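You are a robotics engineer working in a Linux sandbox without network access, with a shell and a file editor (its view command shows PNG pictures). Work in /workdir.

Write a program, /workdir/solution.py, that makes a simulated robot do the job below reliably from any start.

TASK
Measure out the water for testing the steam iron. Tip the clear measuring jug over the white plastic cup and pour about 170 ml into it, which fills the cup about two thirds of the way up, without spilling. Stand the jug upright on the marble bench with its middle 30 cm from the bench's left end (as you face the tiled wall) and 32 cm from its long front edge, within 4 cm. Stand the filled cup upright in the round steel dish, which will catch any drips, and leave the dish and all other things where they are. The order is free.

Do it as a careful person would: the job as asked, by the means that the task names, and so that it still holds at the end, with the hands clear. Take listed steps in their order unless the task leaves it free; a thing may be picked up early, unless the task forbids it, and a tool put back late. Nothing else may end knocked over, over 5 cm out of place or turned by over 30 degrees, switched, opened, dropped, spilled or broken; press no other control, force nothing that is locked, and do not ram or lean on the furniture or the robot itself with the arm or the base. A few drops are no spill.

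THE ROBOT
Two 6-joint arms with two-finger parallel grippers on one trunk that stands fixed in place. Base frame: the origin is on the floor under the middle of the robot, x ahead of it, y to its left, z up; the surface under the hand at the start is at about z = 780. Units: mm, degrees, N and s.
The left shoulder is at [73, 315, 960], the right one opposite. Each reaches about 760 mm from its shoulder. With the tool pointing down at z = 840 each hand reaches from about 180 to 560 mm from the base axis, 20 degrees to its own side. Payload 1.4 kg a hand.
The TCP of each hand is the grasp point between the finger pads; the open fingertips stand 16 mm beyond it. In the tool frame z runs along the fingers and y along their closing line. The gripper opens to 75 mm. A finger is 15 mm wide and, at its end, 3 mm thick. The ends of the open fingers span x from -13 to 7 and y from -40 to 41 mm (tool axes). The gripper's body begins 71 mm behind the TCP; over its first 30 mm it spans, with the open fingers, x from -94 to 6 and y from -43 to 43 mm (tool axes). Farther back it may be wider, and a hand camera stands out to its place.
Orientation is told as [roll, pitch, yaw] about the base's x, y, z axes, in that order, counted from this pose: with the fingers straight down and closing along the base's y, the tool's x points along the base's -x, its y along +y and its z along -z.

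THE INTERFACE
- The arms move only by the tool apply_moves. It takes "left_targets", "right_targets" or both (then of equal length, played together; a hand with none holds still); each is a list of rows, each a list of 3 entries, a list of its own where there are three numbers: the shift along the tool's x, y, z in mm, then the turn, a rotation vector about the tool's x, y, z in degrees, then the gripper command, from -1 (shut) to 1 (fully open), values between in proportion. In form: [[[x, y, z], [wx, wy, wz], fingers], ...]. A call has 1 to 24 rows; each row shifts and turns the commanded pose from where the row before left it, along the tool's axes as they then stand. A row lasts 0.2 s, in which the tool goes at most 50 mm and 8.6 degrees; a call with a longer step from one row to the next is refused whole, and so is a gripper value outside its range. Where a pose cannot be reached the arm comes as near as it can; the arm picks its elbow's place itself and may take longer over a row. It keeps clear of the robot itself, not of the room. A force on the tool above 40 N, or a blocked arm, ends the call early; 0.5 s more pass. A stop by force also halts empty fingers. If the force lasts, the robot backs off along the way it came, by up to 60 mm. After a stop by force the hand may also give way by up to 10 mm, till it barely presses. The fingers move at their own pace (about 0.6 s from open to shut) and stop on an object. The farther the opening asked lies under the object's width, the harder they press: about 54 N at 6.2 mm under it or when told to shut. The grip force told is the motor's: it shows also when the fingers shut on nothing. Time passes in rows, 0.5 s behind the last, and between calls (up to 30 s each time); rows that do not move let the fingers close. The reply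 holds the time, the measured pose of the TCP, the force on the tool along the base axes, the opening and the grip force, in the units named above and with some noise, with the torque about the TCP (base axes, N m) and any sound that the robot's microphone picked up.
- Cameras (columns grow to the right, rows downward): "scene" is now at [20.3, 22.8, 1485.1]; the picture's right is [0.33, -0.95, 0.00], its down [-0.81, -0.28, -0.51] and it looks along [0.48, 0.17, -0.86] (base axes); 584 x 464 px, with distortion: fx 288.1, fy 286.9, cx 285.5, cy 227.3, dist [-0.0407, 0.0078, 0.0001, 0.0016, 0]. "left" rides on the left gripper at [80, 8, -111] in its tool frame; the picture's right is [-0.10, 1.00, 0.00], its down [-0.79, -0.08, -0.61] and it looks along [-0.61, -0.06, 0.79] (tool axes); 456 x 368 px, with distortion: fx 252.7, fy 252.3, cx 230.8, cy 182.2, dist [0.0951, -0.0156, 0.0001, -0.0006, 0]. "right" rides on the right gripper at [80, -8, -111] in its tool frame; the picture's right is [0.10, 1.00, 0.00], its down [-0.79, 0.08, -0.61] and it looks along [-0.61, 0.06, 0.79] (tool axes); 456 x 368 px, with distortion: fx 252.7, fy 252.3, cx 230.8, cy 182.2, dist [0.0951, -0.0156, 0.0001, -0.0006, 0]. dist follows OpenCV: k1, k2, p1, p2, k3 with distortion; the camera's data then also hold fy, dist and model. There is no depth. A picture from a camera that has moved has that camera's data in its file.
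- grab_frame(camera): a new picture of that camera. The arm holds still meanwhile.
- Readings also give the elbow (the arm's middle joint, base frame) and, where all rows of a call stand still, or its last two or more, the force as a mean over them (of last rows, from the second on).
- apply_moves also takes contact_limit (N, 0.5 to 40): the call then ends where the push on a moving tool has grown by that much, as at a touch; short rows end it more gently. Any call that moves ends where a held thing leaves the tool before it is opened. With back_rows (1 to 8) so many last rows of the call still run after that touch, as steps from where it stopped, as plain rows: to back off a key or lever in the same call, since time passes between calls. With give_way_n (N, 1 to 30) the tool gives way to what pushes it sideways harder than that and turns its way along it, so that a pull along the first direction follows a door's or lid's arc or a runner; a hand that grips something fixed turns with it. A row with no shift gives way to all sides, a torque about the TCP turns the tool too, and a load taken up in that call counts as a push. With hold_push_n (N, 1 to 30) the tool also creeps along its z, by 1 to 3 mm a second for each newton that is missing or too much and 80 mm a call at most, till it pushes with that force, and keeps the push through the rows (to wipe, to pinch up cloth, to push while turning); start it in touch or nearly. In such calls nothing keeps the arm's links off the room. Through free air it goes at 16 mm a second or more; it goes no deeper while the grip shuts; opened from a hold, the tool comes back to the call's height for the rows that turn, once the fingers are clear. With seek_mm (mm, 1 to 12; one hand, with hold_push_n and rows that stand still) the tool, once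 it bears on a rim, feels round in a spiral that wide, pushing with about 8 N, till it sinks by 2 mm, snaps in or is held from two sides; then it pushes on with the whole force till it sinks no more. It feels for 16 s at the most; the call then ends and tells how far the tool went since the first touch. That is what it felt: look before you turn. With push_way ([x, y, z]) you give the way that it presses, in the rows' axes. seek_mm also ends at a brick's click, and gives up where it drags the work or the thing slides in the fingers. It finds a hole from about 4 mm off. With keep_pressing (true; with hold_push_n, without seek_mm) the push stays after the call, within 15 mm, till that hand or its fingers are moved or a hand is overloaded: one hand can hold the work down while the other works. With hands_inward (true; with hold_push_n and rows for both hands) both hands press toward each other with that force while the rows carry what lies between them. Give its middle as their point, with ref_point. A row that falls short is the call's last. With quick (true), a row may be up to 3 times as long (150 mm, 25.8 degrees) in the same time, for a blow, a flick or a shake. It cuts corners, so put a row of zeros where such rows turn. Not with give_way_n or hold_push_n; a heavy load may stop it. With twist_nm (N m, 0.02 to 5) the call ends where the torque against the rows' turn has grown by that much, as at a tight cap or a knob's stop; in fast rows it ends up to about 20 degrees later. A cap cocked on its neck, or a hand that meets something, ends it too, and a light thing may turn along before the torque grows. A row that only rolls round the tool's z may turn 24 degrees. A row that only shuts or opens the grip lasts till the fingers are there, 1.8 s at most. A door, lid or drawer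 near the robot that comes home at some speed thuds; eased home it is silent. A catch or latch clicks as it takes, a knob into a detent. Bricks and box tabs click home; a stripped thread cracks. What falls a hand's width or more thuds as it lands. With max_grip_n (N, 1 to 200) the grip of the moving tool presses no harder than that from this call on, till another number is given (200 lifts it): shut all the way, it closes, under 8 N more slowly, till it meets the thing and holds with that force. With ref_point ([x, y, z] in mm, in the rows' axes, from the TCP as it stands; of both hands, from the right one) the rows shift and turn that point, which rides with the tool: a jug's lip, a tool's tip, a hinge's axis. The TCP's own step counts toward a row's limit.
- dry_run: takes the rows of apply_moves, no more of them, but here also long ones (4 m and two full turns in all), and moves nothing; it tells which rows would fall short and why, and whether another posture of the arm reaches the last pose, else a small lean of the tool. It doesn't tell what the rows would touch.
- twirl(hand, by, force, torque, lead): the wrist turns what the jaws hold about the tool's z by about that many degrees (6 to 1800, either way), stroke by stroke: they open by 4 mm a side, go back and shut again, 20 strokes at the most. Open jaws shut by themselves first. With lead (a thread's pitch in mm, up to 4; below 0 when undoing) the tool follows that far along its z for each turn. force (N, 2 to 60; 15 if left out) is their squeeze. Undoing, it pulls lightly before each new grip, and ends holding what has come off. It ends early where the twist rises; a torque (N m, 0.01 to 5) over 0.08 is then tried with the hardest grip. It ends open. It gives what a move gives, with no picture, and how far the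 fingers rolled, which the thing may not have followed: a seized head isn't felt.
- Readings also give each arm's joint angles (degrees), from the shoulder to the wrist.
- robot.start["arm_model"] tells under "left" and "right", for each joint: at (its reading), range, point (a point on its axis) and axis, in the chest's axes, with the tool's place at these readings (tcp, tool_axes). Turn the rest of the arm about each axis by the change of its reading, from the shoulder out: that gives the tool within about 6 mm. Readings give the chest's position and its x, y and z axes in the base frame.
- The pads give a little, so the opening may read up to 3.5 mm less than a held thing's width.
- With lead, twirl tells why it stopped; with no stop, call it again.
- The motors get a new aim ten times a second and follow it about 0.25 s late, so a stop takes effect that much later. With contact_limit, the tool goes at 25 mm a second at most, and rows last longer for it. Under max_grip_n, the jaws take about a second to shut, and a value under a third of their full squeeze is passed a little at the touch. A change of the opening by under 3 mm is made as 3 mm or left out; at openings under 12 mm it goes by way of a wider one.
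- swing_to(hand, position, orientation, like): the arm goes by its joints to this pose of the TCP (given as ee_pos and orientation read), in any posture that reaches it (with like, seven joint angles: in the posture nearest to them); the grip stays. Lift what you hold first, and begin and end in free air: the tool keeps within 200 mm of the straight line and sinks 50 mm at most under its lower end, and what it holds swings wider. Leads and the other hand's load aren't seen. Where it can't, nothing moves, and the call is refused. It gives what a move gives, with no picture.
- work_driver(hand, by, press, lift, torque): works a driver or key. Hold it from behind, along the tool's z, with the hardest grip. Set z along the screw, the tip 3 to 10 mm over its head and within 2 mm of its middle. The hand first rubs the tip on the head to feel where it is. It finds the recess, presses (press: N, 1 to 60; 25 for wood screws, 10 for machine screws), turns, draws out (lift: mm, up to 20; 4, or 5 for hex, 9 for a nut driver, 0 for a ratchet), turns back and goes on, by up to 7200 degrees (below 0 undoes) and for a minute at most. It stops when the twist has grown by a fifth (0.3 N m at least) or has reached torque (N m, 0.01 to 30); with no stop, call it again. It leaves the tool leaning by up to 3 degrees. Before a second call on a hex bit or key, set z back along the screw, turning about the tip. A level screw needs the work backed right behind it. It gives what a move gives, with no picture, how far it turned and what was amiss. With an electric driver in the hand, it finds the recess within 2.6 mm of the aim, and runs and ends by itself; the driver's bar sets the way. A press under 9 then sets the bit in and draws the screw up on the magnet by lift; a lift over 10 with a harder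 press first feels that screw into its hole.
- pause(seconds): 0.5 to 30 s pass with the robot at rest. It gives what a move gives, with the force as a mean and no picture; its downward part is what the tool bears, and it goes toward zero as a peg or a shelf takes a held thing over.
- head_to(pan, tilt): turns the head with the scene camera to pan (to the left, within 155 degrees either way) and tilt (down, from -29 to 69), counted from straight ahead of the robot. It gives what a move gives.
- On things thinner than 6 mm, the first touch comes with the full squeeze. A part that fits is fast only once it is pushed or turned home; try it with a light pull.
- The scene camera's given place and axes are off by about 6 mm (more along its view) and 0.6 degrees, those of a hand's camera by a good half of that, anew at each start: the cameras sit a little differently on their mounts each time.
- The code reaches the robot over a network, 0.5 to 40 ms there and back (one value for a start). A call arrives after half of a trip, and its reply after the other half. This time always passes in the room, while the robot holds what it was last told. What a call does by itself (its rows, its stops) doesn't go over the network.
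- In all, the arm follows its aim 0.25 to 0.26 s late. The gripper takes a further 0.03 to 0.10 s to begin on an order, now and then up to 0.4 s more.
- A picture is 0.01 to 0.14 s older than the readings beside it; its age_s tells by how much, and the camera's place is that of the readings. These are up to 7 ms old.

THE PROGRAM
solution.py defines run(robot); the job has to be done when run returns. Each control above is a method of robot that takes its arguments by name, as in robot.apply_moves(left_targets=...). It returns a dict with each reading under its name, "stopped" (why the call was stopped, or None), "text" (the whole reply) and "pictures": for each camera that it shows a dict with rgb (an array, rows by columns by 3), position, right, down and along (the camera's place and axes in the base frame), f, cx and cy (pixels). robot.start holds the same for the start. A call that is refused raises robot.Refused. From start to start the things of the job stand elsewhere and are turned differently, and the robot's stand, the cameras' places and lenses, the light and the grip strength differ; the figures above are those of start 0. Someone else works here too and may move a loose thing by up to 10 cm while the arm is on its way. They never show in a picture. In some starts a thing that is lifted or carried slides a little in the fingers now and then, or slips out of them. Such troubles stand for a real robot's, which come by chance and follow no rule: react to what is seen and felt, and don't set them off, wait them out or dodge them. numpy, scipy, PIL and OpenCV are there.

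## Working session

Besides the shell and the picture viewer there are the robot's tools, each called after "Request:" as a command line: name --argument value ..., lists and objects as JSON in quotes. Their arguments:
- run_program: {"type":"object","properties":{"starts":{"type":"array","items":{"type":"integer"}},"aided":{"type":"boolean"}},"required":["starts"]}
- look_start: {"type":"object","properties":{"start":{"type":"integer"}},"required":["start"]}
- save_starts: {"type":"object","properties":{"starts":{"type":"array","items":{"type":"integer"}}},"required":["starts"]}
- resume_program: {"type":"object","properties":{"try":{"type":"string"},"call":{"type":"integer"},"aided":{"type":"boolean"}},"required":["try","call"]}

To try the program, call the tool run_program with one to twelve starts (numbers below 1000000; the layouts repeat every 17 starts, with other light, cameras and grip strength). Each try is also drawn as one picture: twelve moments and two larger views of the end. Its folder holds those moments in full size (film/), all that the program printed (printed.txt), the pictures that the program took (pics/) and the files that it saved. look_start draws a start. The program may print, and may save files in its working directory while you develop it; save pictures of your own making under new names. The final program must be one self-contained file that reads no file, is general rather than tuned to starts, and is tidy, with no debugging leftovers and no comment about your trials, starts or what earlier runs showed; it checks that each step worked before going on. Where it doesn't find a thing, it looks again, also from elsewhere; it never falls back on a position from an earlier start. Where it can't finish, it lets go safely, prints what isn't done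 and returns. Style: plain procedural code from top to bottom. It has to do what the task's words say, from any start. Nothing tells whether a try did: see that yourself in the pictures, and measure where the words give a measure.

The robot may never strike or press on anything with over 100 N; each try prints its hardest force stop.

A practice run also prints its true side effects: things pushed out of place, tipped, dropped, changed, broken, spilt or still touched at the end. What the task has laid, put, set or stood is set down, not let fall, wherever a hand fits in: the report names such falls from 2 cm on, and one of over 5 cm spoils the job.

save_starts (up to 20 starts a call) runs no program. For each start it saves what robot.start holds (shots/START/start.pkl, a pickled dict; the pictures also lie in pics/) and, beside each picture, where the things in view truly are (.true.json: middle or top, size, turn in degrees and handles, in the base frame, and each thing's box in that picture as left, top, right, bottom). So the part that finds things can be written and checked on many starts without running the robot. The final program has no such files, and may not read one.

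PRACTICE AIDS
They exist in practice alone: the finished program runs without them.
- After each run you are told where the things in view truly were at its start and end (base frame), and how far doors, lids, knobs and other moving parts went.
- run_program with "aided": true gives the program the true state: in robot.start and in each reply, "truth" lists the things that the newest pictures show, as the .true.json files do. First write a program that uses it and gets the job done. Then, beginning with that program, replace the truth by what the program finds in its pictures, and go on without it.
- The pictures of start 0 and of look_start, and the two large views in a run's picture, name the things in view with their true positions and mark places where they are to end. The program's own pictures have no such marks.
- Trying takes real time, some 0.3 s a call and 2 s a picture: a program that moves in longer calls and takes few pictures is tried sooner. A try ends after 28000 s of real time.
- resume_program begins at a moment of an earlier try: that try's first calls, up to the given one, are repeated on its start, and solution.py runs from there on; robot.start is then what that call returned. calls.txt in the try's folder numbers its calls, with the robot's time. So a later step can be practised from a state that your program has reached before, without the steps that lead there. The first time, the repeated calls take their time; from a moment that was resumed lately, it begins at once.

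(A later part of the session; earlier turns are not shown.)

```bash
cd /workdir; cat dev/core.py; echo ------; cat dev/dbg.py; echo ------; cat dev/a1.py
```

```text
import numpy as np
import cv2
from scipy.spatial.transform import Rotation

UP = np.array([0.0, 0.0, 1.0])
DOWNWARD = np.diag([-1.0, 1.0, -1.0])
HANDS = ('left', 'right')

# The arms: link lengths (mm), joint limits (degrees), stiffness (N m / rad) and friction (degrees).
ARM_BASE = {'left': np.array([60.0, 300.0, 960.0]), 'right': np.array([60.0, -300.0, 960.0])}
SHOULDER, UPPER_ARM, FOREARM, WRIST, HAND, HAND_OFFSET, ELBOW_ZERO = 20.0, 264.0, 252.2, 74.0, 166.3, 43.8, 13.8
JOINT_LOW = np.array([-148.0, -88.0, 2.0, -88.0, -88.0, -118.0])
JOINT_HIGH = np.array([148.0, 118.0, 175.0, 88.0, 88.0, 118.0])
STIFFNESS = np.array([80.0, 80.0, 80.0, 11.5, 11.0, 11.0])
FRICTION = np.array([0.2, 0.4, 0.3, 0.3, 0.25, 0.3])
LOAD_FRICTION = 0.2
CAMERA_IN_TOOL = {'left': np.array([80.0, 8.0, -111.0]), 'right': np.array([80.0, -8.0, -111.0])}


class Trouble(Exception):
    """A step did not work and the job cannot go on."""


# ---------------------------------------------------------------- geometry

def turn(axis, degrees):
    axis = np.asarray(axis, float)
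    return Rotation.from_rotvec(axis / np.linalg.norm(axis) * np.radians(degrees)).as_matrix()


def way(degrees):
    """The level unit vector with this heading."""
    return np.array([np.cos(np.radians(degrees)), np.sin(np.radians(degrees)), 0.0])


def heading(vector):
    return float(np.degrees(np.arctan2(vector[1], vector[0])))


def wrap(degrees):
    return (degrees + 180.0) % 360.0 - 180.0


def flat(vector):
    return float(np.hypot(vector[0], vector[1]))


def tool_axes(toward, lean):
    """The tool leaning from straight down toward a heading, its camera underneath."""
    return turn(UP, toward) @ turn([0, 1, 0], -lean) @ DOWNWARD


def ease(t):
    t = np.clip(t, 0.0, 1.0)
    return t * t * (3.0 - 2.0 * t)


# ---------------------------------------------------------------- arm model

def joints_for(hand, point, axes):
    """The joint angles for a tool pose, and the room left to the nearest limit (below 0: out of reach)."""
    along, side = axes[:, 2], axes[:, 0]
    wrist = point - HAND * along - HAND_OFFSET * side - ARM_BASE[hand]
    swing = heading(wrist)
    out, across = way(swing), way(swing + 90.0)
    pitch = np.arctan2(-along[2], along @ out)
    r, z = flat(wrist) - SHOULDER - WRIST * np.cos(pitch), wrist[2] + WRIST * np.sin(pitch)
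    span = np.hypot(r, z)
    d = np.clip(span, 30.0, UPPER_ARM + FOREARM - 1e-6)
    lift = np.arctan2(z, r) + np.arccos((UPPER_ARM ** 2 + d ** 2 - FOREARM ** 2) / (2 * UPPER_ARM * d))
    bend = np.pi - np.arccos((UPPER_ARM ** 2 + FOREARM ** 2 - d ** 2) / (2 * UPPER_ARM * FOREARM))
    unrolled = -(np.sin(pitch) * out + np.cos(pitch) * UP)
    roll = np.arctan2(np.cross(unrolled, side) @ along, unrolled @ side)
    q = np.array([swing, 90.0 - np.degrees(lift), np.degrees(bend) + ELBOW_ZERO, np.degrees(pitch + lift - bend) - ELBOW_ZERO,
                  np.degrees(np.arcsin(np.clip(along @ across, -1, 1))), np.degrees(roll)])
    return q, min(np.min(q - JOINT_LOW), np.min(JOINT_HIGH - q), (UPPER_ARM + FOREARM - span) / 2.0)


def arm_chain(hand, q):
    """The tool pose at these joint angles, and a point on each joint with its axis."""
    out, across = way(q[0]), way(q[0] + 90.0)
    lift = np.radians(90.0 - q[1])
    fore = lift - np.radians(q[2] - ELBOW_ZERO)
    pitch, side_turn, roll = np.radians(q[3] + ELBOW_ZERO) - fore, np.radians(q[4]), np.radians(q[5])
    shoulder = ARM_BASE[hand] + SHOULDER * out
    elbow = shoulder + UPPER_ARM * (np.cos(lift) * out + np.sin(lift) * UP)
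    cuff = elbow + FOREARM * (np.cos(fore) * out + np.sin(fore) * UP)
    forward, unrolled = np.cos(pitch) * out - np.sin(pitch) * UP, -(np.sin(pitch) * out + np.cos(pitch) * UP)
    wrist = cuff + WRIST * forward
    along = np.cos(side_turn) * forward + np.sin(side_turn) * across
    side = np.cos(roll) * unrolled + np.sin(roll) * np.cross(along, unrolled)
    points = np.array([ARM_BASE[hand], shoulder, elbow, cuff, wrist, wrist])
    point = wrist + HAND * along + HAND_OFFSET * side
    return point, np.column_stack([side, np.cross(along, side), along]), points, np.array([UP, across, across, across, -unrolled, along])


def sag(hand, q, weight, centre):
    """How far each joint yields to a weight whose centre is given in the tool's axes."""
    point, axes, points, joint_axes = arm_chain(hand, q)
    torque = np.sum(joint_axes * np.cross(point + axes @ centre - points, -weight * UP), axis=1) / 1000.0
    return np.degrees(torque / STIFFNESS)


# ---------------------------------------------------------------- moving

def read_pose(reading, hand):
    axes = Rotation.from_euler('xyz', reading[hand + '_orientation'], degrees=True).as_matrix() @ DOWNWARD
    return np.array(reading[hand + '_ee_pos'], float), axes


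def new_arm(robot, hand):
    """What is kept about an arm: its last reading, the pose meant, the pose commanded and what it bears."""
    pose = read_pose(robot.start, hand)
    return {'robot': robot, 'hand': hand, 'reading': robot.start, 'pose': pose, 'aim': pose, 'opening': 75.0,
            'trim': np.zeros(6), 'weight': 0.0, 'centre': np.zeros(3)}


def measured(arm):
    return read_pose(arm['reading'], arm['hand'])


def send(arm, aims, **options):
    """Play commanded poses, one a row. Gives the reason if the robot stopped early."""
    rows, reached = [], []
    point, axes = arm['aim']
    fingers = float(np.clip(arm['opening'] / 37.5 - 1.0, -1.0, 1.0))
    for next_point, next_axes in aims:
        shift, spin = next_point - point, Rotation.from_matrix(axes.T @ next_axes).as_rotvec()
        parts = int(max(np.linalg.norm(shift) / 48.0, np.degrees(np.linalg.norm(spin)) / 8.3)) + 1
        for _ in range(parts):
            rows.append([(axes.T @ shift / parts).tolist(), np.degrees(spin / parts).tolist(), fingers])
            point, axes = point + shift / parts, axes @ Rotation.from_rotvec(spin / parts).as_matrix()
            reached.append((point, axes))
    for first in range(0, len(rows), 24):
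        arm['reading'] = arm['robot'].apply_moves(**{arm['hand'] + '_targets': rows[first:first + 24]}, **options)
        arm['aim'] = reached[min(first + 24, len(rows)) - 1]
        if arm['reading']['stopped']:
            return arm['reading']['stopped']
    return None


def follow(arm, poses, weights=None, learn=True, **options):
    """Lead the tool through poses, one a row, allowing for sag and friction. Gives the reason of an early stop."""
    hand = arm['hand']
    weights = np.full(len(poses), arm['weight']) if weights is None else weights
    last = joints_for(hand, *measured(arm))[0]
    drag, aims = np.zeros(6), []
    for pose, weight in zip(poses, weights):
        q = joints_for(hand, *pose)[0]
        moving = np.abs(q - last) > 0.12
        drag[moving], last[moving] = np.sign(q - last)[moving], q[moving]
        yields = sag(hand, q, weight, arm['centre'])
        rest = q - yields + arm['trim']
        aims.append(arm_chain(hand, rest + drag * (FRICTION + LOAD_FRICTION * np.abs(yields)))[:2])
    aims += [aims[-1], arm_chain(hand, rest)[:2]]
    arm['pose'], arm['weight'] = poses[-1], weights[-1]
    stopped = send(arm, aims, **options)
    if stopped:
        arm['pose'] = measured(arm)
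        q = joints_for(hand, *arm['pose'])[0]
        arm['aim'] = arm_chain(hand, q - sag(hand, q, arm['weight'], arm['centre']))[:2]
    elif learn:
        arm['trim'] = np.clip(arm['trim'] + 0.7 * np.abs(drag) * (q - joints_for(hand, *measured(arm))[0]), -3.0, 3.0)
    return stopped


def line(start, end, speed=25.0, spin=5.0):
    """Poses on a straight line, eased at both ends; speed and spin are a row's mean step."""
    rotvec = Rotation.from_matrix(start[1].T @ end[1]).as_rotvec()
    count = int(max(np.linalg.norm(end[0] - start[0]) / speed, np.degrees(np.linalg.norm(rotvec)) / spin)) + 1
    return [(start[0] + t * (end[0] - start[0]), start[1] @ Rotation.from_rotvec(t * rotvec).as_matrix())
            for t in ease(np.arange(1, count + 1) / count)]


def arc(hand, start, end):
    """Poses on the way that the joints take when they all turn evenly."""
    first, last = joints_for(hand, *start)[0], joints_for(hand, *end)[0]
    count = int(np.abs(last - first).max() / 4.5) + 1
    return [arm_chain(hand, first + t * (last - first))[:2] for t in ease(np.arange(1, count + 1) / count)]


def settle(arm, within=2.0, tries=3):
    """Correct the pose until the readings agree with it."""
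    for _ in range(tries):
        if np.linalg.norm(measured(arm)[0] - arm['pose'][0]) < within:
            return None
        stopped = follow(arm, [arm['pose']])
        if stopped:
            return stopped
    return None


def set_fingers(arm, opening, **options):
    arm['opening'] = opening
    send(arm, [arm['aim']] * 5, **options)
    return arm['reading'][arm['hand'] + '_width']


# ---------------------------------------------------------------- cameras

def camera_axes(picture):
    return np.array([picture['right'], picture['down'], picture['along']], float)


def project(picture, points):
    """Pixels (column, row) of points in the base frame; points far outside the view land outside the picture."""
    local = (np.asarray(points, float) - picture['position']) @ camera_axes(picture).T
    depth = np.maximum(local[..., 2], 1.0)
    x, y = np.clip(local[..., 0] / depth, -1.8, 1.8), np.clip(local[..., 1] / depth, -1.8, 1.8)
    k1, k2, p1, p2, k3 = picture['dist']
    r2 = np.minimum(x * x + y * y, 3.0)
    scale = 1 + r2 * (k1 + r2 * (k2 + r2 * k3))
    column = picture['f'] * (x * scale + 2 * p1 * x * y + p2 * (r2 + 2 * x * x)) + picture['cx']
    row = picture['fy'] * (y * scale + 2 * p2 * x * y + p1 * (r2 + 2 * y * y)) + picture['cy']
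    return np.stack([column, row], axis=-1)


def sight_lines(picture, pixels):
    """The unit vectors, in the base frame, along which these pixels look."""
    matrix = np.array([[picture['f'], 0, picture['cx']], [0, picture['fy'], picture['cy']], [0, 0, 1.0]])
    level = cv2.undistortPoints(np.asarray(pixels, float).reshape(-1, 1, 2), matrix, np.array(picture['dist'], float))[:, 0]
    lines = np.column_stack([level, np.ones(len(level))]) @ camera_axes(picture)
    return lines / np.linalg.norm(lines, axis=1, keepdims=True)
------

import pickle
np.set_printoptions(precision=1, suppress=True, linewidth=200)
LOG, TRUTH = [], {}
def snap(arms, camera, tag=''):
    g = arms['left']['robot'].grab_frame(camera=camera)
    LOG.append(dict(pic=g['pictures'][camera], cam=camera, tag=tag, truth=g.get('truth'),
                    arms={h: dict(r={k: v for k, v in a['reading'].items() if k.startswith(h) or k == 'clock'}, pose=a['pose'], aim=a['aim'], weight=a['weight']) for h, a in arms.items()}))
    for t in g.get('truth') or []: TRUTH[t['name']] = t
    return g['pictures'][camera]
def save_log():
    pickle.dump(LOG, open('log.pkl', 'wb'))
def rep(arm, tag):
    h = arm['hand']; p, R = measured(arm); r = arm['reading']
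    print('%5.1f' % r['clock'], h[0], tag, p, 'e', p - arm['pose'][0], np.degrees(Rotation.from_matrix(R @ arm['pose'][1].T).as_rotvec()), 'lag', joints_for(h, *arm['aim'])[0] - joints_for(h, p, R)[0], 'w', r[h + '_width'], (r['stopped'] or '')[:50])
------
LIP = np.array([73.5, 0, 145]); GP = np.array([-92., 0, 72]); LEAN = 70
def park(arm, swing):
    p, R = arm['pose']
    follow(arm, line((p, R), (np.array([p[0], p[1], 985.]), R), 30))
    goal = ARM_BASE[arm['hand']] + 230 * way(swing) + 50 * UP, tool_axes(swing, 25)
    follow(arm, arc(arm['hand'], arm['pose'], goal))
def view_pose(hand, target, bearing, elevation, distance, offset=12):
    cam = target + distance * (np.sin(np.radians(elevation)) * UP - np.cos(np.radians(elevation)) * way(bearing))
    R = tool_axes(bearing, 90 - elevation - 37.6 + offset)
    return cam - R @ CAMERA_IN_TOOL[hand], R
def jug_tool(L, a, b, s):
    Rj = turn(UP, a) @ turn([0, 1, 0], b)
    return L + Rj @ (GP - LIP), Rj @ tool_axes(-90 * s, LEAN)
def run(robot):
    try: job(robot)
    finally: save_log()
def job(robot):
    arms = {h: new_arm(robot, h) for h in HANDS}; L, Rr = arms['left'], arms['right']
    for t in robot.start['truth']: TRUTH[t['name']] = t
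    pan = robot.start['head pan, tilt'][0]
    park(L, 80 if pan < 40 else 20); park(Rr, -75)
    snap(arms, 'scene', 'survey')
    J = TRUTH['measuring jug']; H = np.array(J['handles'][0]); head = J['yaw'] + 180
    C = np.array(TRUTH['plastic cup']['centre']); C[2] = 880
    s = 1 if wrap(head - heading(H - ARM_BASE['left'])) > 0 else -1
    t = head - 90 * s
    axis = H + 93 * way(head); axis[2] = 780
    G = axis - 92 * way(head) + 72 * UP; R = tool_axes(t, LEAN)
    az = heading(axis - ARM_BASE['left'])
    follow(L, arc('left', L['pose'], view_pose('left', axis + 90 * UP, az, 45, 270)))
    snap(arms, 'left', 'jug over')
    v = view_pose('left', G + 35 * way(head), t, 40, 260)
    follow(L, arc('left', L['pose'], v)); snap(arms, 'left', 'handle over')
    L['opening'] = 38
    follow(L, line(L['pose'], (G - 80 * way(t) + 25 * UP, R))); settle(L); snap(arms, 'left', 'pre80')
    follow(L, line(L['pose'], (G - 40 * way(t), R), 10)); settle(L); snap(arms, 'left', 'pre40')
    follow(L, line(L['pose'], (G, R), 6)); settle(L); snap(arms, 'left', 'pre0')
    w = set_fingers(L, 0); rep(L, 'grip'); snap(arms, 'left', 'gripped'); snap(arms, 'scene', 'gripped')
    if not 8 < w < 13: return
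    L['centre'] = tool_axes(-90 * s, LEAN).T @ (np.array([5, 0, 42]) - GP)
    best = None
    azc = heading(C - ARM_BASE['left'])
    for rel in range(-60, 16, 5):
        a = azc + rel + 90 * s; m = []; y = []
        for b, z in ((20, 55), (50, 25), (70, 25)):
            q, mm = joints_for('left', *jug_tool(C - 15 * way(a) + UP * z, a, b, s)); sg = sag('left', q, 7, L['centre'])
            m.append(min(mm, joints_for('left', *arm_chain('left', q - sg)[:2])[1])); y.append(sg[3])
        score = min(min(m), 14) - y[1]
        if best is None or score > best[0]: best = (score, a, rel)
    a = best[1]; print('pour', best)
    bear = heading(C - ARM_BASE['right'])
    follow(Rr, arc('right', Rr['pose'], view_pose('right', C, bear, 45, 300))); snap(arms, 'right', 'cup empty')
    def lip_at(b):
        return C - np.interp(b, [0, 40], [55, 15]) * way(a) + UP * np.interp(b, [0, 20, 45], [90, 65, 28])
    n = 7
    poses = [(G + 40 * UP * ease((i + 1) / n - .3) , R) for i in range(n)]
    poses[-1] = (G + 40 * UP, R)
    a0 = head; da = wrap(a - a0); L0 = axis + 40 * UP + turn(UP, head) @ LIP
    c0 = axis + 40 * UP; c1 = lip_at(0) - turn(UP, a) @ LIP
    for u in ease(np.arange(1, 16) / 15):
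        aa = a0 + u * da
        poses.append(jug_tool(c0 + u * (c1 - c0) + turn(UP, aa) @ LIP, aa, 0, s))
    follow(L, poses, np.r_[7 * ease(np.arange(1, 6) / 5), np.full(len(poses) - 5, 7.)]); rep(L, 'carried')
    def shots(tag):
        snap(arms, 'scene', tag); snap(arms, 'right', tag)
        J = TRUTH['measuring jug']; print('    ', tag, J['centre'], J['yaw'], J['tilt'], J['handles'])
    settle(L); rep(L, 'settled'); shots('tilt 0'); snap(arms, 'left', 'tilt 0')
    b = 0
    for b1 in (20, 35, 40, 42, 44, 46, 48, 50, 52, 54):
        k = int((b1 - b) / 2) + 2
        if follow(L, [jug_tool(lip_at(bb), a, bb, s) for bb in b + (b1 - b) * ease(np.arange(1, k + 1) / k)]): rep(L, 'STOP'); return
        b = b1
        if b in (20, 35): settle(L)
        if b in (35, 44, 54): rep(L, 'tilt')
        shots('tilt %d' % b)
    snap(arms, 'left', 'poured')
    follow(L, [jug_tool(lip_at(bb), a, bb, s) for bb in b - b * ease(np.arange(1, 15) / 14)], np.full(14, 5.5)); rep(L, 'back'); shots('back')
```

```bash
cd /workdir; cat dev/plan0.py; echo ------; cat dev/plan1.py; echo -----; cat dev/mont.py
```

```text
exec(open('/workdir/dev/core.py').read())
np.set_printoptions(precision=1, suppress=True, linewidth=200)
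LAY=[(513,380,-144,418,80,484,-141),(568,210,-138,414,42,514,-225),(471,197,102,566,-99,762,-167),(465,337,-130,479,64,439,-106),(542,297,-71,526,62,412,-232),(535,290,-82,482,39,393,-173),(473,254,49,383,-127,412,-332),(514,200,-80,469,2,442,-240),(527,253,99,451,-69,444,-238),(574,79,118,578,-133,744,-231),(453,272,-94,415,98,364,-211),(422,161,-162,415,-47,509,-297),(512,399,133,427,83,434,-165),(127,587,131,277,202,456,149),(532,253,37,430,71,406,-160),(428,267,118,473,-24,430,-216),(600,232,-157,582,80,465,-233)]
LIP=np.array([73.5,0,145]); GP=np.array([-92.,0,72])
def toolfor(L,a,b,s,th=70):
    Rj=turn(UP,a)@turn([0,1,0],b)
    return L+Rj@(GP-LIP), Rj@tool_axes(-90*s,th)
if __name__=='__main__':
  for i,l in enumerate(LAY):
    J=np.array([l[0],l[1],0.]);C=np.array([l[3],l[4],880.])
    H=J+80*way(l[2]); az=heading(H-ARM_BASE['left']); s=1 if wrap(l[2]+180-az)>0 else -1
    cen=tool_axes(-90*s,70).T@(np.array([5,0,42])-GP)
    azc=heading(C-ARM_BASE['left'])
    out=[]
    for rel in range(-90,1,15):
        a=azc+rel+90*s
        m=[];sg=[]
        for b,z in ((0,70),(30,45),(50,25),(70,25)):
            q,mm=joints_for('left',*toolfor(C-15*way(a)+UP*z,a,b,s)); y=sag('left',q,7,cen)
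            m.append(min(mm,joints_for('left',*arm_chain('left',q-y)[:2])[1])); sg.append(y[3])
        out.append('%d:m%3.0f s%.1f/%.1f'%(rel,min(m),sg[0],sg[2]))
    print('%2d'%i,'%2d'%s,'r%.0f'%flat(C-ARM_BASE['left']),' | '.join(out))
------
exec(open('/workdir/dev/plan0.py').read().split("if __name__")[0])
CAMR=np.array([[0.10,1.0,0],[-.79,.08,-.61],[-.61,.06,.79]]); CAMR/=np.linalg.norm(CAMR,axis=1,keepdims=True)
HB=np.array([[0,0,0,25],[-15,32,-30,30],[-15,-32,-30,30],[-44,35,-86,52],[-44,-35,-86,52],[-44,0,-140,45],[80,0,-111,18],[35,0,-125,18]],float)
def body(hand,p,R):
    q=joints_for(hand,p,R)[0]; pts=arm_chain(hand,q)[2]
    c=[*(p+HB[:,:3]@R.T),pts[4],pts[3],(pts[2]+2*pts[3])/3,(2*pts[2]+pts[3])/3,pts[2]]
    return np.array(c),np.r_[HB[:,3],60,50,45,45,55]
def gap(a,b): return (np.linalg.norm(a[0][:,None]-b[0],axis=2)-a[1][:,None]-b[1]).min()
def view(C,bear,el,dist,u,v,roll):
    d=np.cos(np.radians(el))*way(bear)-np.sin(np.radians(el))*UP
    ray=np.array([np.tan(np.radians(u)),-np.tan(np.radians(v)),1])@CAMR; ray/=np.linalg.norm(ray)
    R0=tool_axes(bear,90-el-37.6+v)
    R1=Rotation.align_vectors([d],[R0@ray])[0].as_matrix()@R0
    R=turn(d,roll)@R1
    return C-dist*d-R@CAMERA_IN_TOOL['right'],R
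for i,l in enumerate(LAY):
    J=np.array([l[0],l[1],0.]);C=np.array([l[3],l[4],880.])
    H=J+80*way(l[2]); az=heading(H-ARM_BASE['left']); s=1 if wrap(l[2]+180-az)>0 else -1
    cen=tool_axes(-90*s,70).T@(np.array([5,0,42])-GP)
    azc=heading(C-ARM_BASE['left']); best=None
    for rel in range(-60,31,5):
        a=azc+rel+90*s; m=[];y=[]
        for b,x,z in ((15,45,75),(50,15,25),(70,15,25)):
            q,mm=joints_for('left',*toolfor(C-x*way(a)+UP*z,a,b,s)); sg=sag('left',q,7,cen)
            m.append(min(mm,joints_for('left',*arm_chain('left',q-sg)[:2])[1])); y.append(sg[3])
        sc=min(min(m),18)-y[1]
        if best is None or sc>best[0]: best=(sc,a,rel,min(m),y)
    a=best[1]
    cs=[];rs=[]
    for b,x,z in ((0,55,90),(30,25,50),(50,15,25),(70,15,25)):
        L=C-x*way(a)+UP*z; c,r=body('left',*toolfor(L,a,b,s)); Rj=turn(UP,a)@turn([0,1,0],b)
        cs+=[*c,*[L+Rj@(np.array([0,0,h])-LIP) for h in (35,80,115)]]; rs+=[*r,62,62,68]
    LB=(np.array(cs),np.array(rs))
    side=a-90*s+180; out=[]
    for off in (-30,-15,0,15,30,45,60):   # + = toward the front of the spout
        bb=None
        for el in (45,50,55):
          for dist in (260,300,340):
            for u in (-20,0,20):
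              for v in (8,20):
                for roll in range(-120,121,30):
                    p,R=view(C,side+s*off,el,dist,u,v,roll); m=joints_for('right',p,R)[1]
                    if m<10: continue
                    g=gap(body('right',p,R),LB)
                    if g<35: continue
                    sc=el-dist/8
                    if bb is None or sc>bb[0]: bb=(sc,el,dist,u,v,roll)
        out.append('%d:'%off+('-' if bb is None else '%d/%d/%d'%(bb[1],bb[2],bb[5])))
    print('%2d %2d a %4.0f rel %3d m %2.0f sag %.1f %.1f side %4.0f'%(i,s,wrap(a),best[2],best[3],best[4][0],best[4][1],wrap(side)),' '.join(out),flush=True)
-----
import sys, pickle, glob, numpy as np, cv2
exec(open('/workdir/dev/core.py').read())
# usage: mont.py RUN|- CAM "tagprefix,.." cols scale [crop y0:y1,x0:x1 | @name:half]
run = sys.argv[1]
f = sorted(glob.glob('/workdir/runs/*/log.pkl'))[-1] if run == '-' else glob.glob('/workdir/runs/%s*/log.pkl' % run)[0]
log = pickle.load(open(f, 'rb'))
cam, tags, cols, sc = sys.argv[2], sys.argv[3].split(','), int(sys.argv[4]), float(sys.argv[5])
ims = []
for i, e in enumerate(log):
    if cam != '*' and e['cam'] not in cam: continue
    if not any(e['tag'].startswith(t) or t == str(i) for t in tags): continue
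    im = e['pic']['rgb'][..., ::-1]
    if len(sys.argv) > 6:
        c = sys.argv[6]
        if c[0] == '@':
            name, half = c[1:].split(':'); half = int(half)
            cs = [t['centre'] for ee in log[:i + 1] for t in ee['truth'] or [] if name in t['name']]
            u = project(e['pic'], np.array(cs[-1]) + (UP * 40 if 'cup' in name else 0)); b = [int(u[0]), int(u[1])] * 2
            im = cv2.getRectSubPix(np.ascontiguousarray(im), (2 * half, 2 * half), ((b[0] + b[2]) // 2 + .5, (b[1] + b[3]) // 2 + .5))
        else:
            (y0, y1), (x0, x1) = [map(int, p.split(':')) for p in c.split(',')]
            im = im[y0:y1, x0:x1]
    if e['cam'] != 'scene': im = im[::-1, ::-1]
    im = cv2.resize(im, None, fx=sc, fy=sc, interpolation=cv2.INTER_CUBIC)
    cv2.putText(im, '%d %s' % (i, e['tag']), (3, 14), 0, .5, (0, 255, 255), 1)
    ims.append(im)
H = max(i.shape[0] for i in ims); W = max(i.shape[1] for i in ims)
ims = [np.pad(i, ((0, H - i.shape[0]), (0, W - i.shape[1]), (0, 0))) for i in ims]
while len(ims) % cols: ims.append(ims[0] * 0)
cv2.imwrite('/tmp/m.png', np.vstack([np.hstack(ims[i:i + cols]) for i in range(0, len(ims), cols)]))
print(f, len(log), len(ims))
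```

```bash
cd /workdir; python dev/mont.py 032_start5 left "jug over,handle over,pre80,pre40,pre0,gripped,tilt 0,poured" 4 0.9; ls runs/032_start5 shots/5
```

```text
/workdir/runs/032_start5/log.pkl 35 8
runs/032_start5:
calls.txt
film
film.png
log.pkl
pics
printed.txt
solution.py

shots/5:
pics
start.pkl
```

View /tmp/m.png

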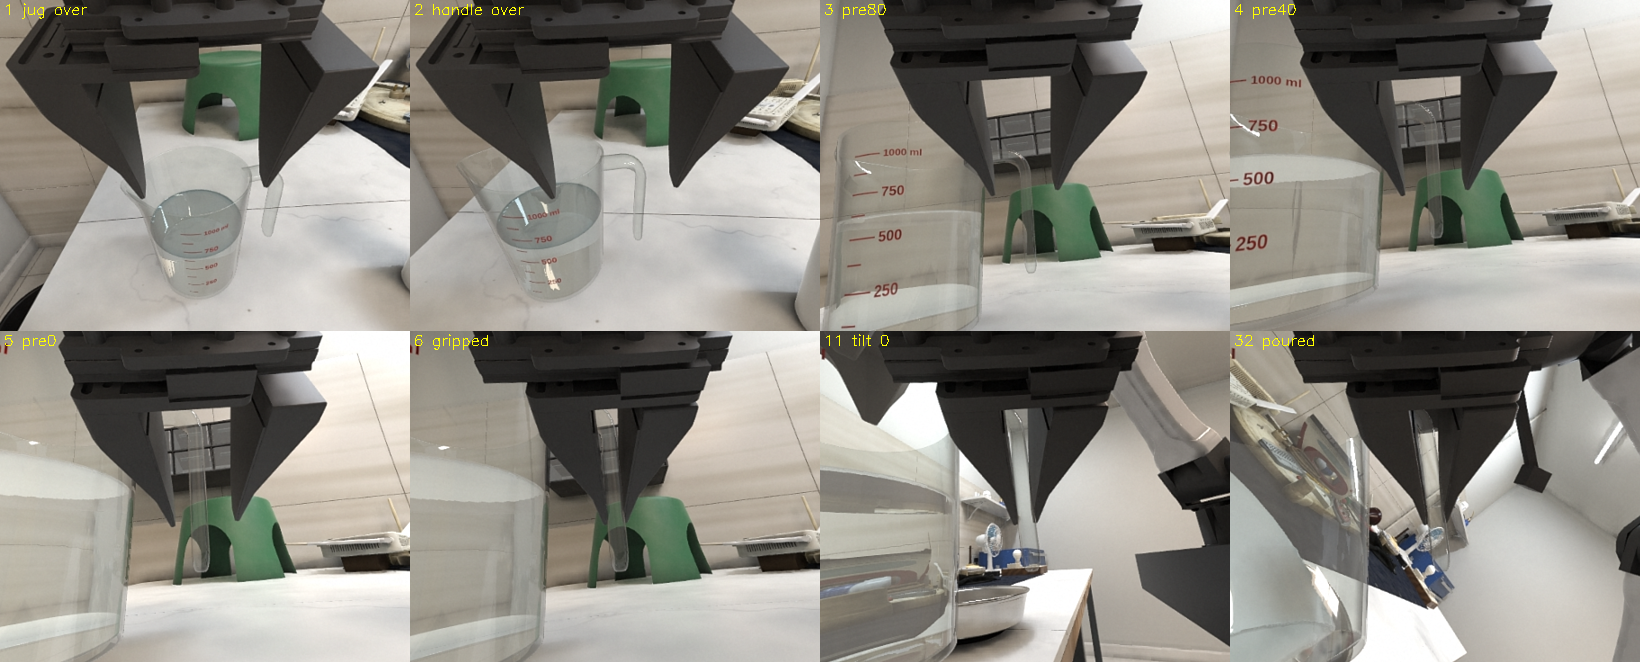

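```bash
cd /workdir; python dev/mont.py 032_start5 scene "survey" 1 2; cp /tmp/m.png /tmp/m1.png;  python dev/mont.py 032_start5 right "cup empty,tilt 0,tilt 44,tilt 50,tilt 52,back" 3 1; cat runs/032_start5/printed.txt
```

```text
/workdir/runs/032_start5/log.pkl 35 1
/workdir/runs/032_start5/log.pkl 35 6
 31.0 l grip [548.4 213.3 855.3] e [2.5 2.3 3.3] [ 1.  -0.4 -0.1] lag [ 0.4  0.6 -0.1  0.7  0.8 -1.4] w 9.7 
pour (np.float64(8.811703765383587), 18.26389640491952, -40)
 43.2 l carried [276.8 -22.6 886.3] e [  4.2   7.5 -10.7] [2.5 1.7 1.8] lag [  0.1  -2.1  -2.  -10.6   0.5   3.1] w 9.7 
 45.5 l settled [272.7 -30.1 897.3] e [0.1 0.  0.3] [-0.2  0.3  0.3] lag [ 0.1 -1.9 -2.3 -9.7  0.5  3.6] w 9.7 
     tilt 0 [347.0, 2.0, 885.0] -159.0 5 [[273.0, -27.0, 899.0]]
     tilt 20 [346.0, 1.0, 895.0] -158.0 25 [[281.0, -25.0, 935.0]]
 52.0 l tilt [296.1 -23.5 958.2] e [ 1.6 -0.6  0.3] [ 0.1 -0.1  0.3] lag [ 0.2 -1.9 -2.  -8.2 -1.5  1.5] w 9.7 
     tilt 35 [355.0, 2.0, 903.0] -157.0 40 [[302.0, -21.0, 960.0]]
     tilt 40 [357.0, 5.0, 904.0] -156.0 45 [[309.0, -17.0, 965.0]]
     tilt 42 [357.0, 3.0, 907.0] -157.0 47 [[312.0, -18.0, 970.0]]
 57.2 l tilt [305.6 -18.5 971.3] e [-0.9  0.4 -0.6] [-0.1 -0.3 -0.7] lag [ 0.2 -1.9 -2.2 -7.3 -1.3  0.4] w 9.7 
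     tilt 44 [357.0, 3.0, 908.0] -157.0 49 [[313.0, -16.0, 972.0]]
     tilt 46 [355.0, 4.0, 909.0] -156.0 51 [[314.0, -15.0, 976.0]]
     tilt 48 [357.0, 4.0, 913.0] -155.0 53 [[318.0, -15.0, 981.0]]
     tilt 50 [356.0, 3.0, 916.0] -155.0 55 [[320.0, -14.0, 986.0]]
     tilt 52 [356.0, 5.0, 919.0] -154.0 58 [[323.0, -13.0, 990.0]]
 65.3 l tilt [316.4 -13.9 995.6] e [-2.9  0.8 -3.4] [ 0.7  2.  -0. ] lag [ 0.3 -2.  -2.7 -9.2 -1.   0.7] w 9.6 
     tilt 54 [355.0, 5.0, 922.0] -152.0 60 [[325.0, -12.0, 995.0]]
 69.1 l back [283.7 -36.  912.4] e [11.1 -5.9 15.4] [-2.1 -3.5  0.7] lag [ 0.1 -1.5 -1.5 -7.2  0.2  2.2] w 9.6 
     back [359.0, -4.0, 904.0] -159.0 3 [[284.0, -33.0, 914.0]]
```

View /tmp/m1.png

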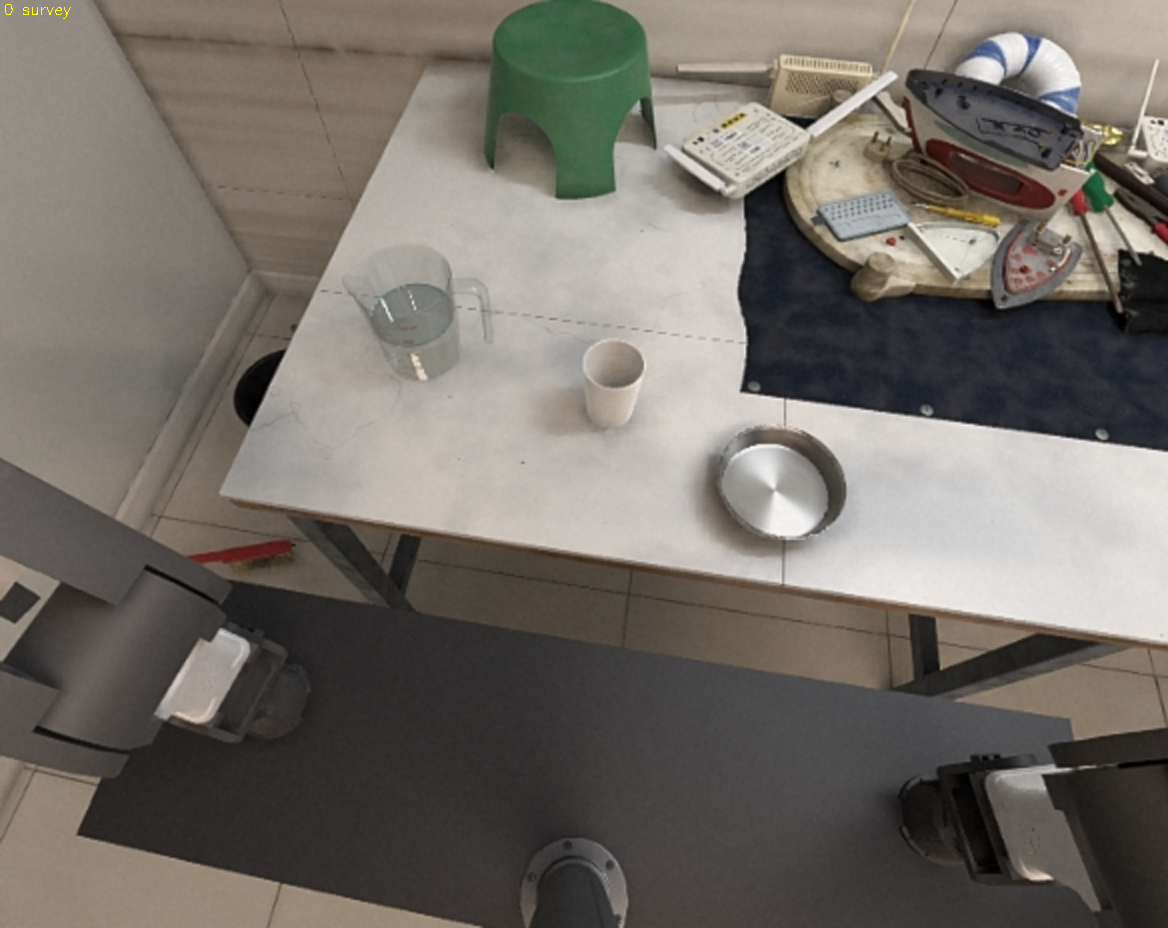

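View /tmp/m.png

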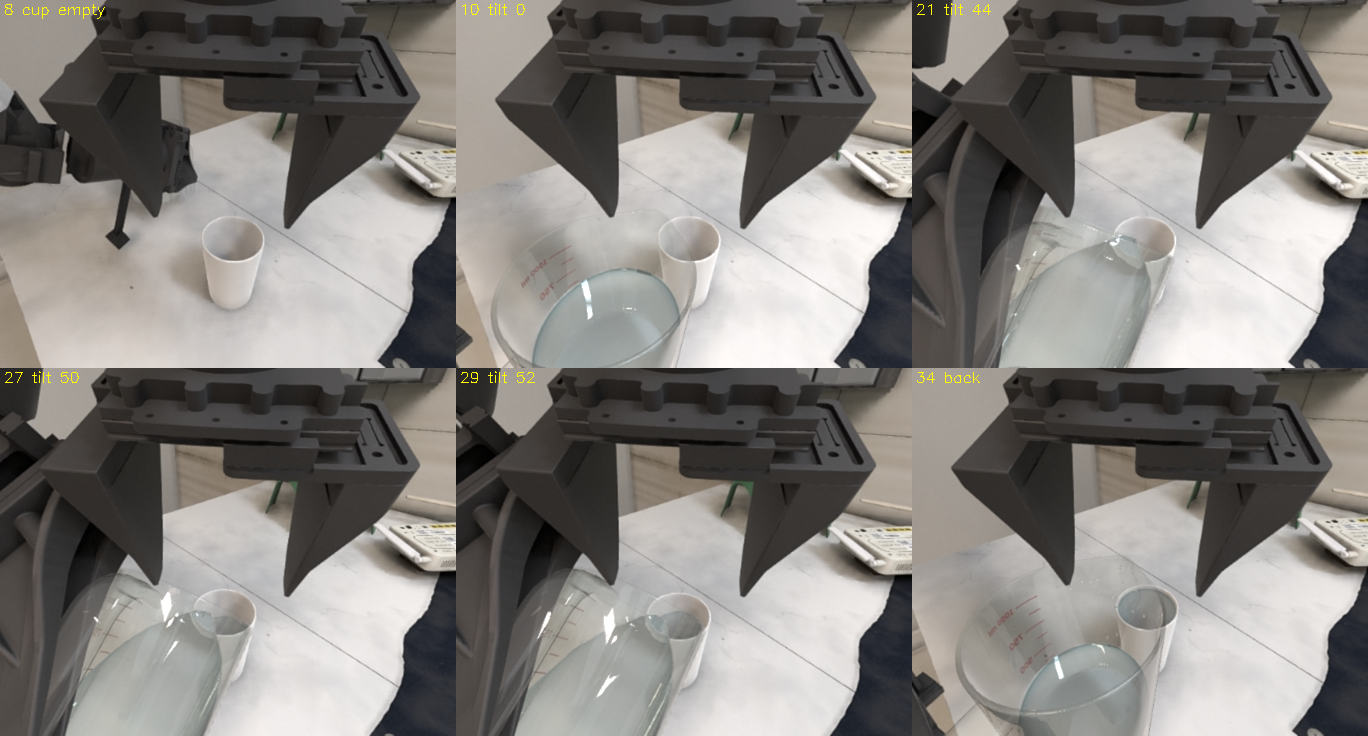

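```bash
cd /workdir
python - <<'E'
import pickle,json,glob,numpy as np
for s in range(17):
    f=glob.glob('/workdir/shots/%d/pics/*scene.true.json'%s)[0]
    t=json.load(open(f)); t=t if isinstance(t,list) else t.get('things',t)
    if s in(0,13):
        for x in t: print({k:v for k,v in x.items() if k!='box'})
    b=[x for x in t if 'bench top' in x['name']]
    print(s,[(x.get('centre') or x.get('top'),x.get('yaw')) for x in b],[x['size'] for x in t if 'jug' in x['name'] or 'cup' in x['name'] or 'dish' in x['name']])
E
```

```text
{'name': 'measuring jug', 'centre': [513.0, 380.0, 852.0], 'size': [173.0, 120.0, 145.0], 'yaw': -144.0, 'tilt': 0, 'foot_top_z': [780.0, 925.0], 'handles': [[448.0, 333.0, 860.0]]}
{'name': 'plastic cup', 'centre': [418.0, 80.0, 830.0], 'size': [74.0, 72.0, 100.0], 'yaw': -14.0, 'tilt': 0, 'foot_top_z': [780.0, 880.0]}
{'name': 'marble bench top', 'top': [760.0, 160.0, 780.0], 'size': [340.0, 300.0], 'yaw': -90.0}
{'name': 'screw dish', 'top': [484.0, -141.0, 794.0], 'size': [94.0, 94.0], 'yaw': 176.0}
{'name': 'steel parts dish', 'centre': [484.0, -141.0, 801.0], 'size': [150.0, 146.0, 42.0], 'yaw': 176.0, 'tilt': 0, 'foot_top_z': [780.0, 822.0]}
0 [([760.0, 160.0, 780.0], -90.0)] [[173.0, 120.0, 145.0], [74.0, 72.0, 100.0], [94.0, 94.0], [150.0, 146.0, 42.0]]
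1 [([810.0, 110.0, 780.0], -90.0)] [[173.0, 120.0, 145.0], [74.0, 72.0, 100.0], [94.0, 94.0], [150.0, 146.0, 42.0]]
2 [([778.0, 226.0, 780.0], -45.0)] [[173.0, 120.0, 145.0], [74.0, 72.0, 100.0], [94.0, 94.0], [150.0, 146.0, 42.0]]
3 [([710.0, 160.0, 780.0], -90.0)] [[173.0, 120.0, 145.0], [74.0, 72.0, 100.0], [94.0, 94.0], [150.0, 146.0, 42.0]]
4 [([710.0, 160.0, 780.0], -90.0)] [[173.0, 120.0, 145.0], [74.0, 72.0, 100.0], [94.0, 94.0], [150.0, 146.0, 42.0]]
5 [([710.0, 110.0, 780.0], -90.0)] [[173.0, 120.0, 145.0], [74.0, 72.0, 100.0], [94.0, 94.0], [150.0, 146.0, 42.0]]
6 [([710.0, 10.0, 780.0], -90.0)] [[173.0, 120.0, 145.0], [74.0, 72.0, 100.0], [94.0, 94.0], [150.0, 146.0, 42.0]]
7 [([710.0, 110.0, 780.0], -90.0)] [[173.0, 120.0, 145.0], [74.0, 72.0, 100.0], [94.0, 94.0], [150.0, 146.0, 42.0]]
8 [([810.0, 10.0, 780.0], -90.0)] [[173.0, 120.0, 145.0], [74.0, 72.0, 100.0], [94.0, 94.0], [150.0, 146.0, 42.0]]
9 [([778.0, 226.0, 780.0], -45.0)] [[173.0, 120.0, 145.0], [74.0, 72.0, 100.0], [94.0, 94.0], [150.0, 146.0, 42.0]]
10 [([660.0, 160.0, 780.0], -90.0)] [[173.0, 120.0, 145.0], [74.0, 72.0, 100.0], [94.0, 94.0], [150.0, 146.0, 42.0]]
11 [([760.0, 60.0, 780.0], -90.0)] [[173.0, 120.0, 145.0], [74.0, 72.0, 100.0], [94.0, 94.0], [150.0, 146.0, 42.0]]
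12 [([760.0, 160.0, 780.0], -90.0)] [[173.0, 120.0, 145.0], [74.0, 72.0, 100.0], [94.0, 94.0], [150.0, 146.0, 42.0]]
{'name': 'measuring jug', 'centre': [127.0, 587.0, 852.0], 'size': [173.0, 120.0, 145.0], 'yaw': 131.0, 'tilt': 0, 'foot_top_z': [780.0, 925.0], 'handles': [[74.0, 648.0, 860.0]]}
{'name': 'plastic cup', 'centre': [277.0, 202.0, 830.0], 'size': [74.0, 72.0, 100.0], 'yaw': -39.0, 'tilt': 0, 'foot_top_z': [780.0, 880.0]}
{'name': 'screw dish', 'top': [456.0, 149.0, 794.0], 'size': [94.0, 94.0], 'yaw': -81.0}
{'name': 'steel parts dish', 'centre': [456.0, 149.0, 801.0], 'size': [150.0, 146.0, 42.0], 'yaw': -81.0, 'tilt': 0, 'foot_top_z': [780.0, 822.0]}
13 [] [[173.0, 120.0, 145.0], [74.0, 72.0, 100.0], [94.0, 94.0], [150.0, 146.0, 42.0]]
14 [([760.0, 160.0, 780.0], -90.0)] [[173.0, 120.0, 145.0], [74.0, 72.0, 100.0], [94.0, 94.0], [150.0, 146.0, 42.0]]
15 [([710.0, 160.0, 780.0], -90.0)] [[173.0, 120.0, 145.0], [74.0, 72.0, 100.0], [94.0, 94.0], [150.0, 146.0, 42.0]]
16 [([760.0, 160.0, 780.0], -90.0)] [[173.0, 120.0, 145.0], [74.0, 72.0, 100.0], [94.0, 94.0], [150.0, 146.0, 42.0]]
```

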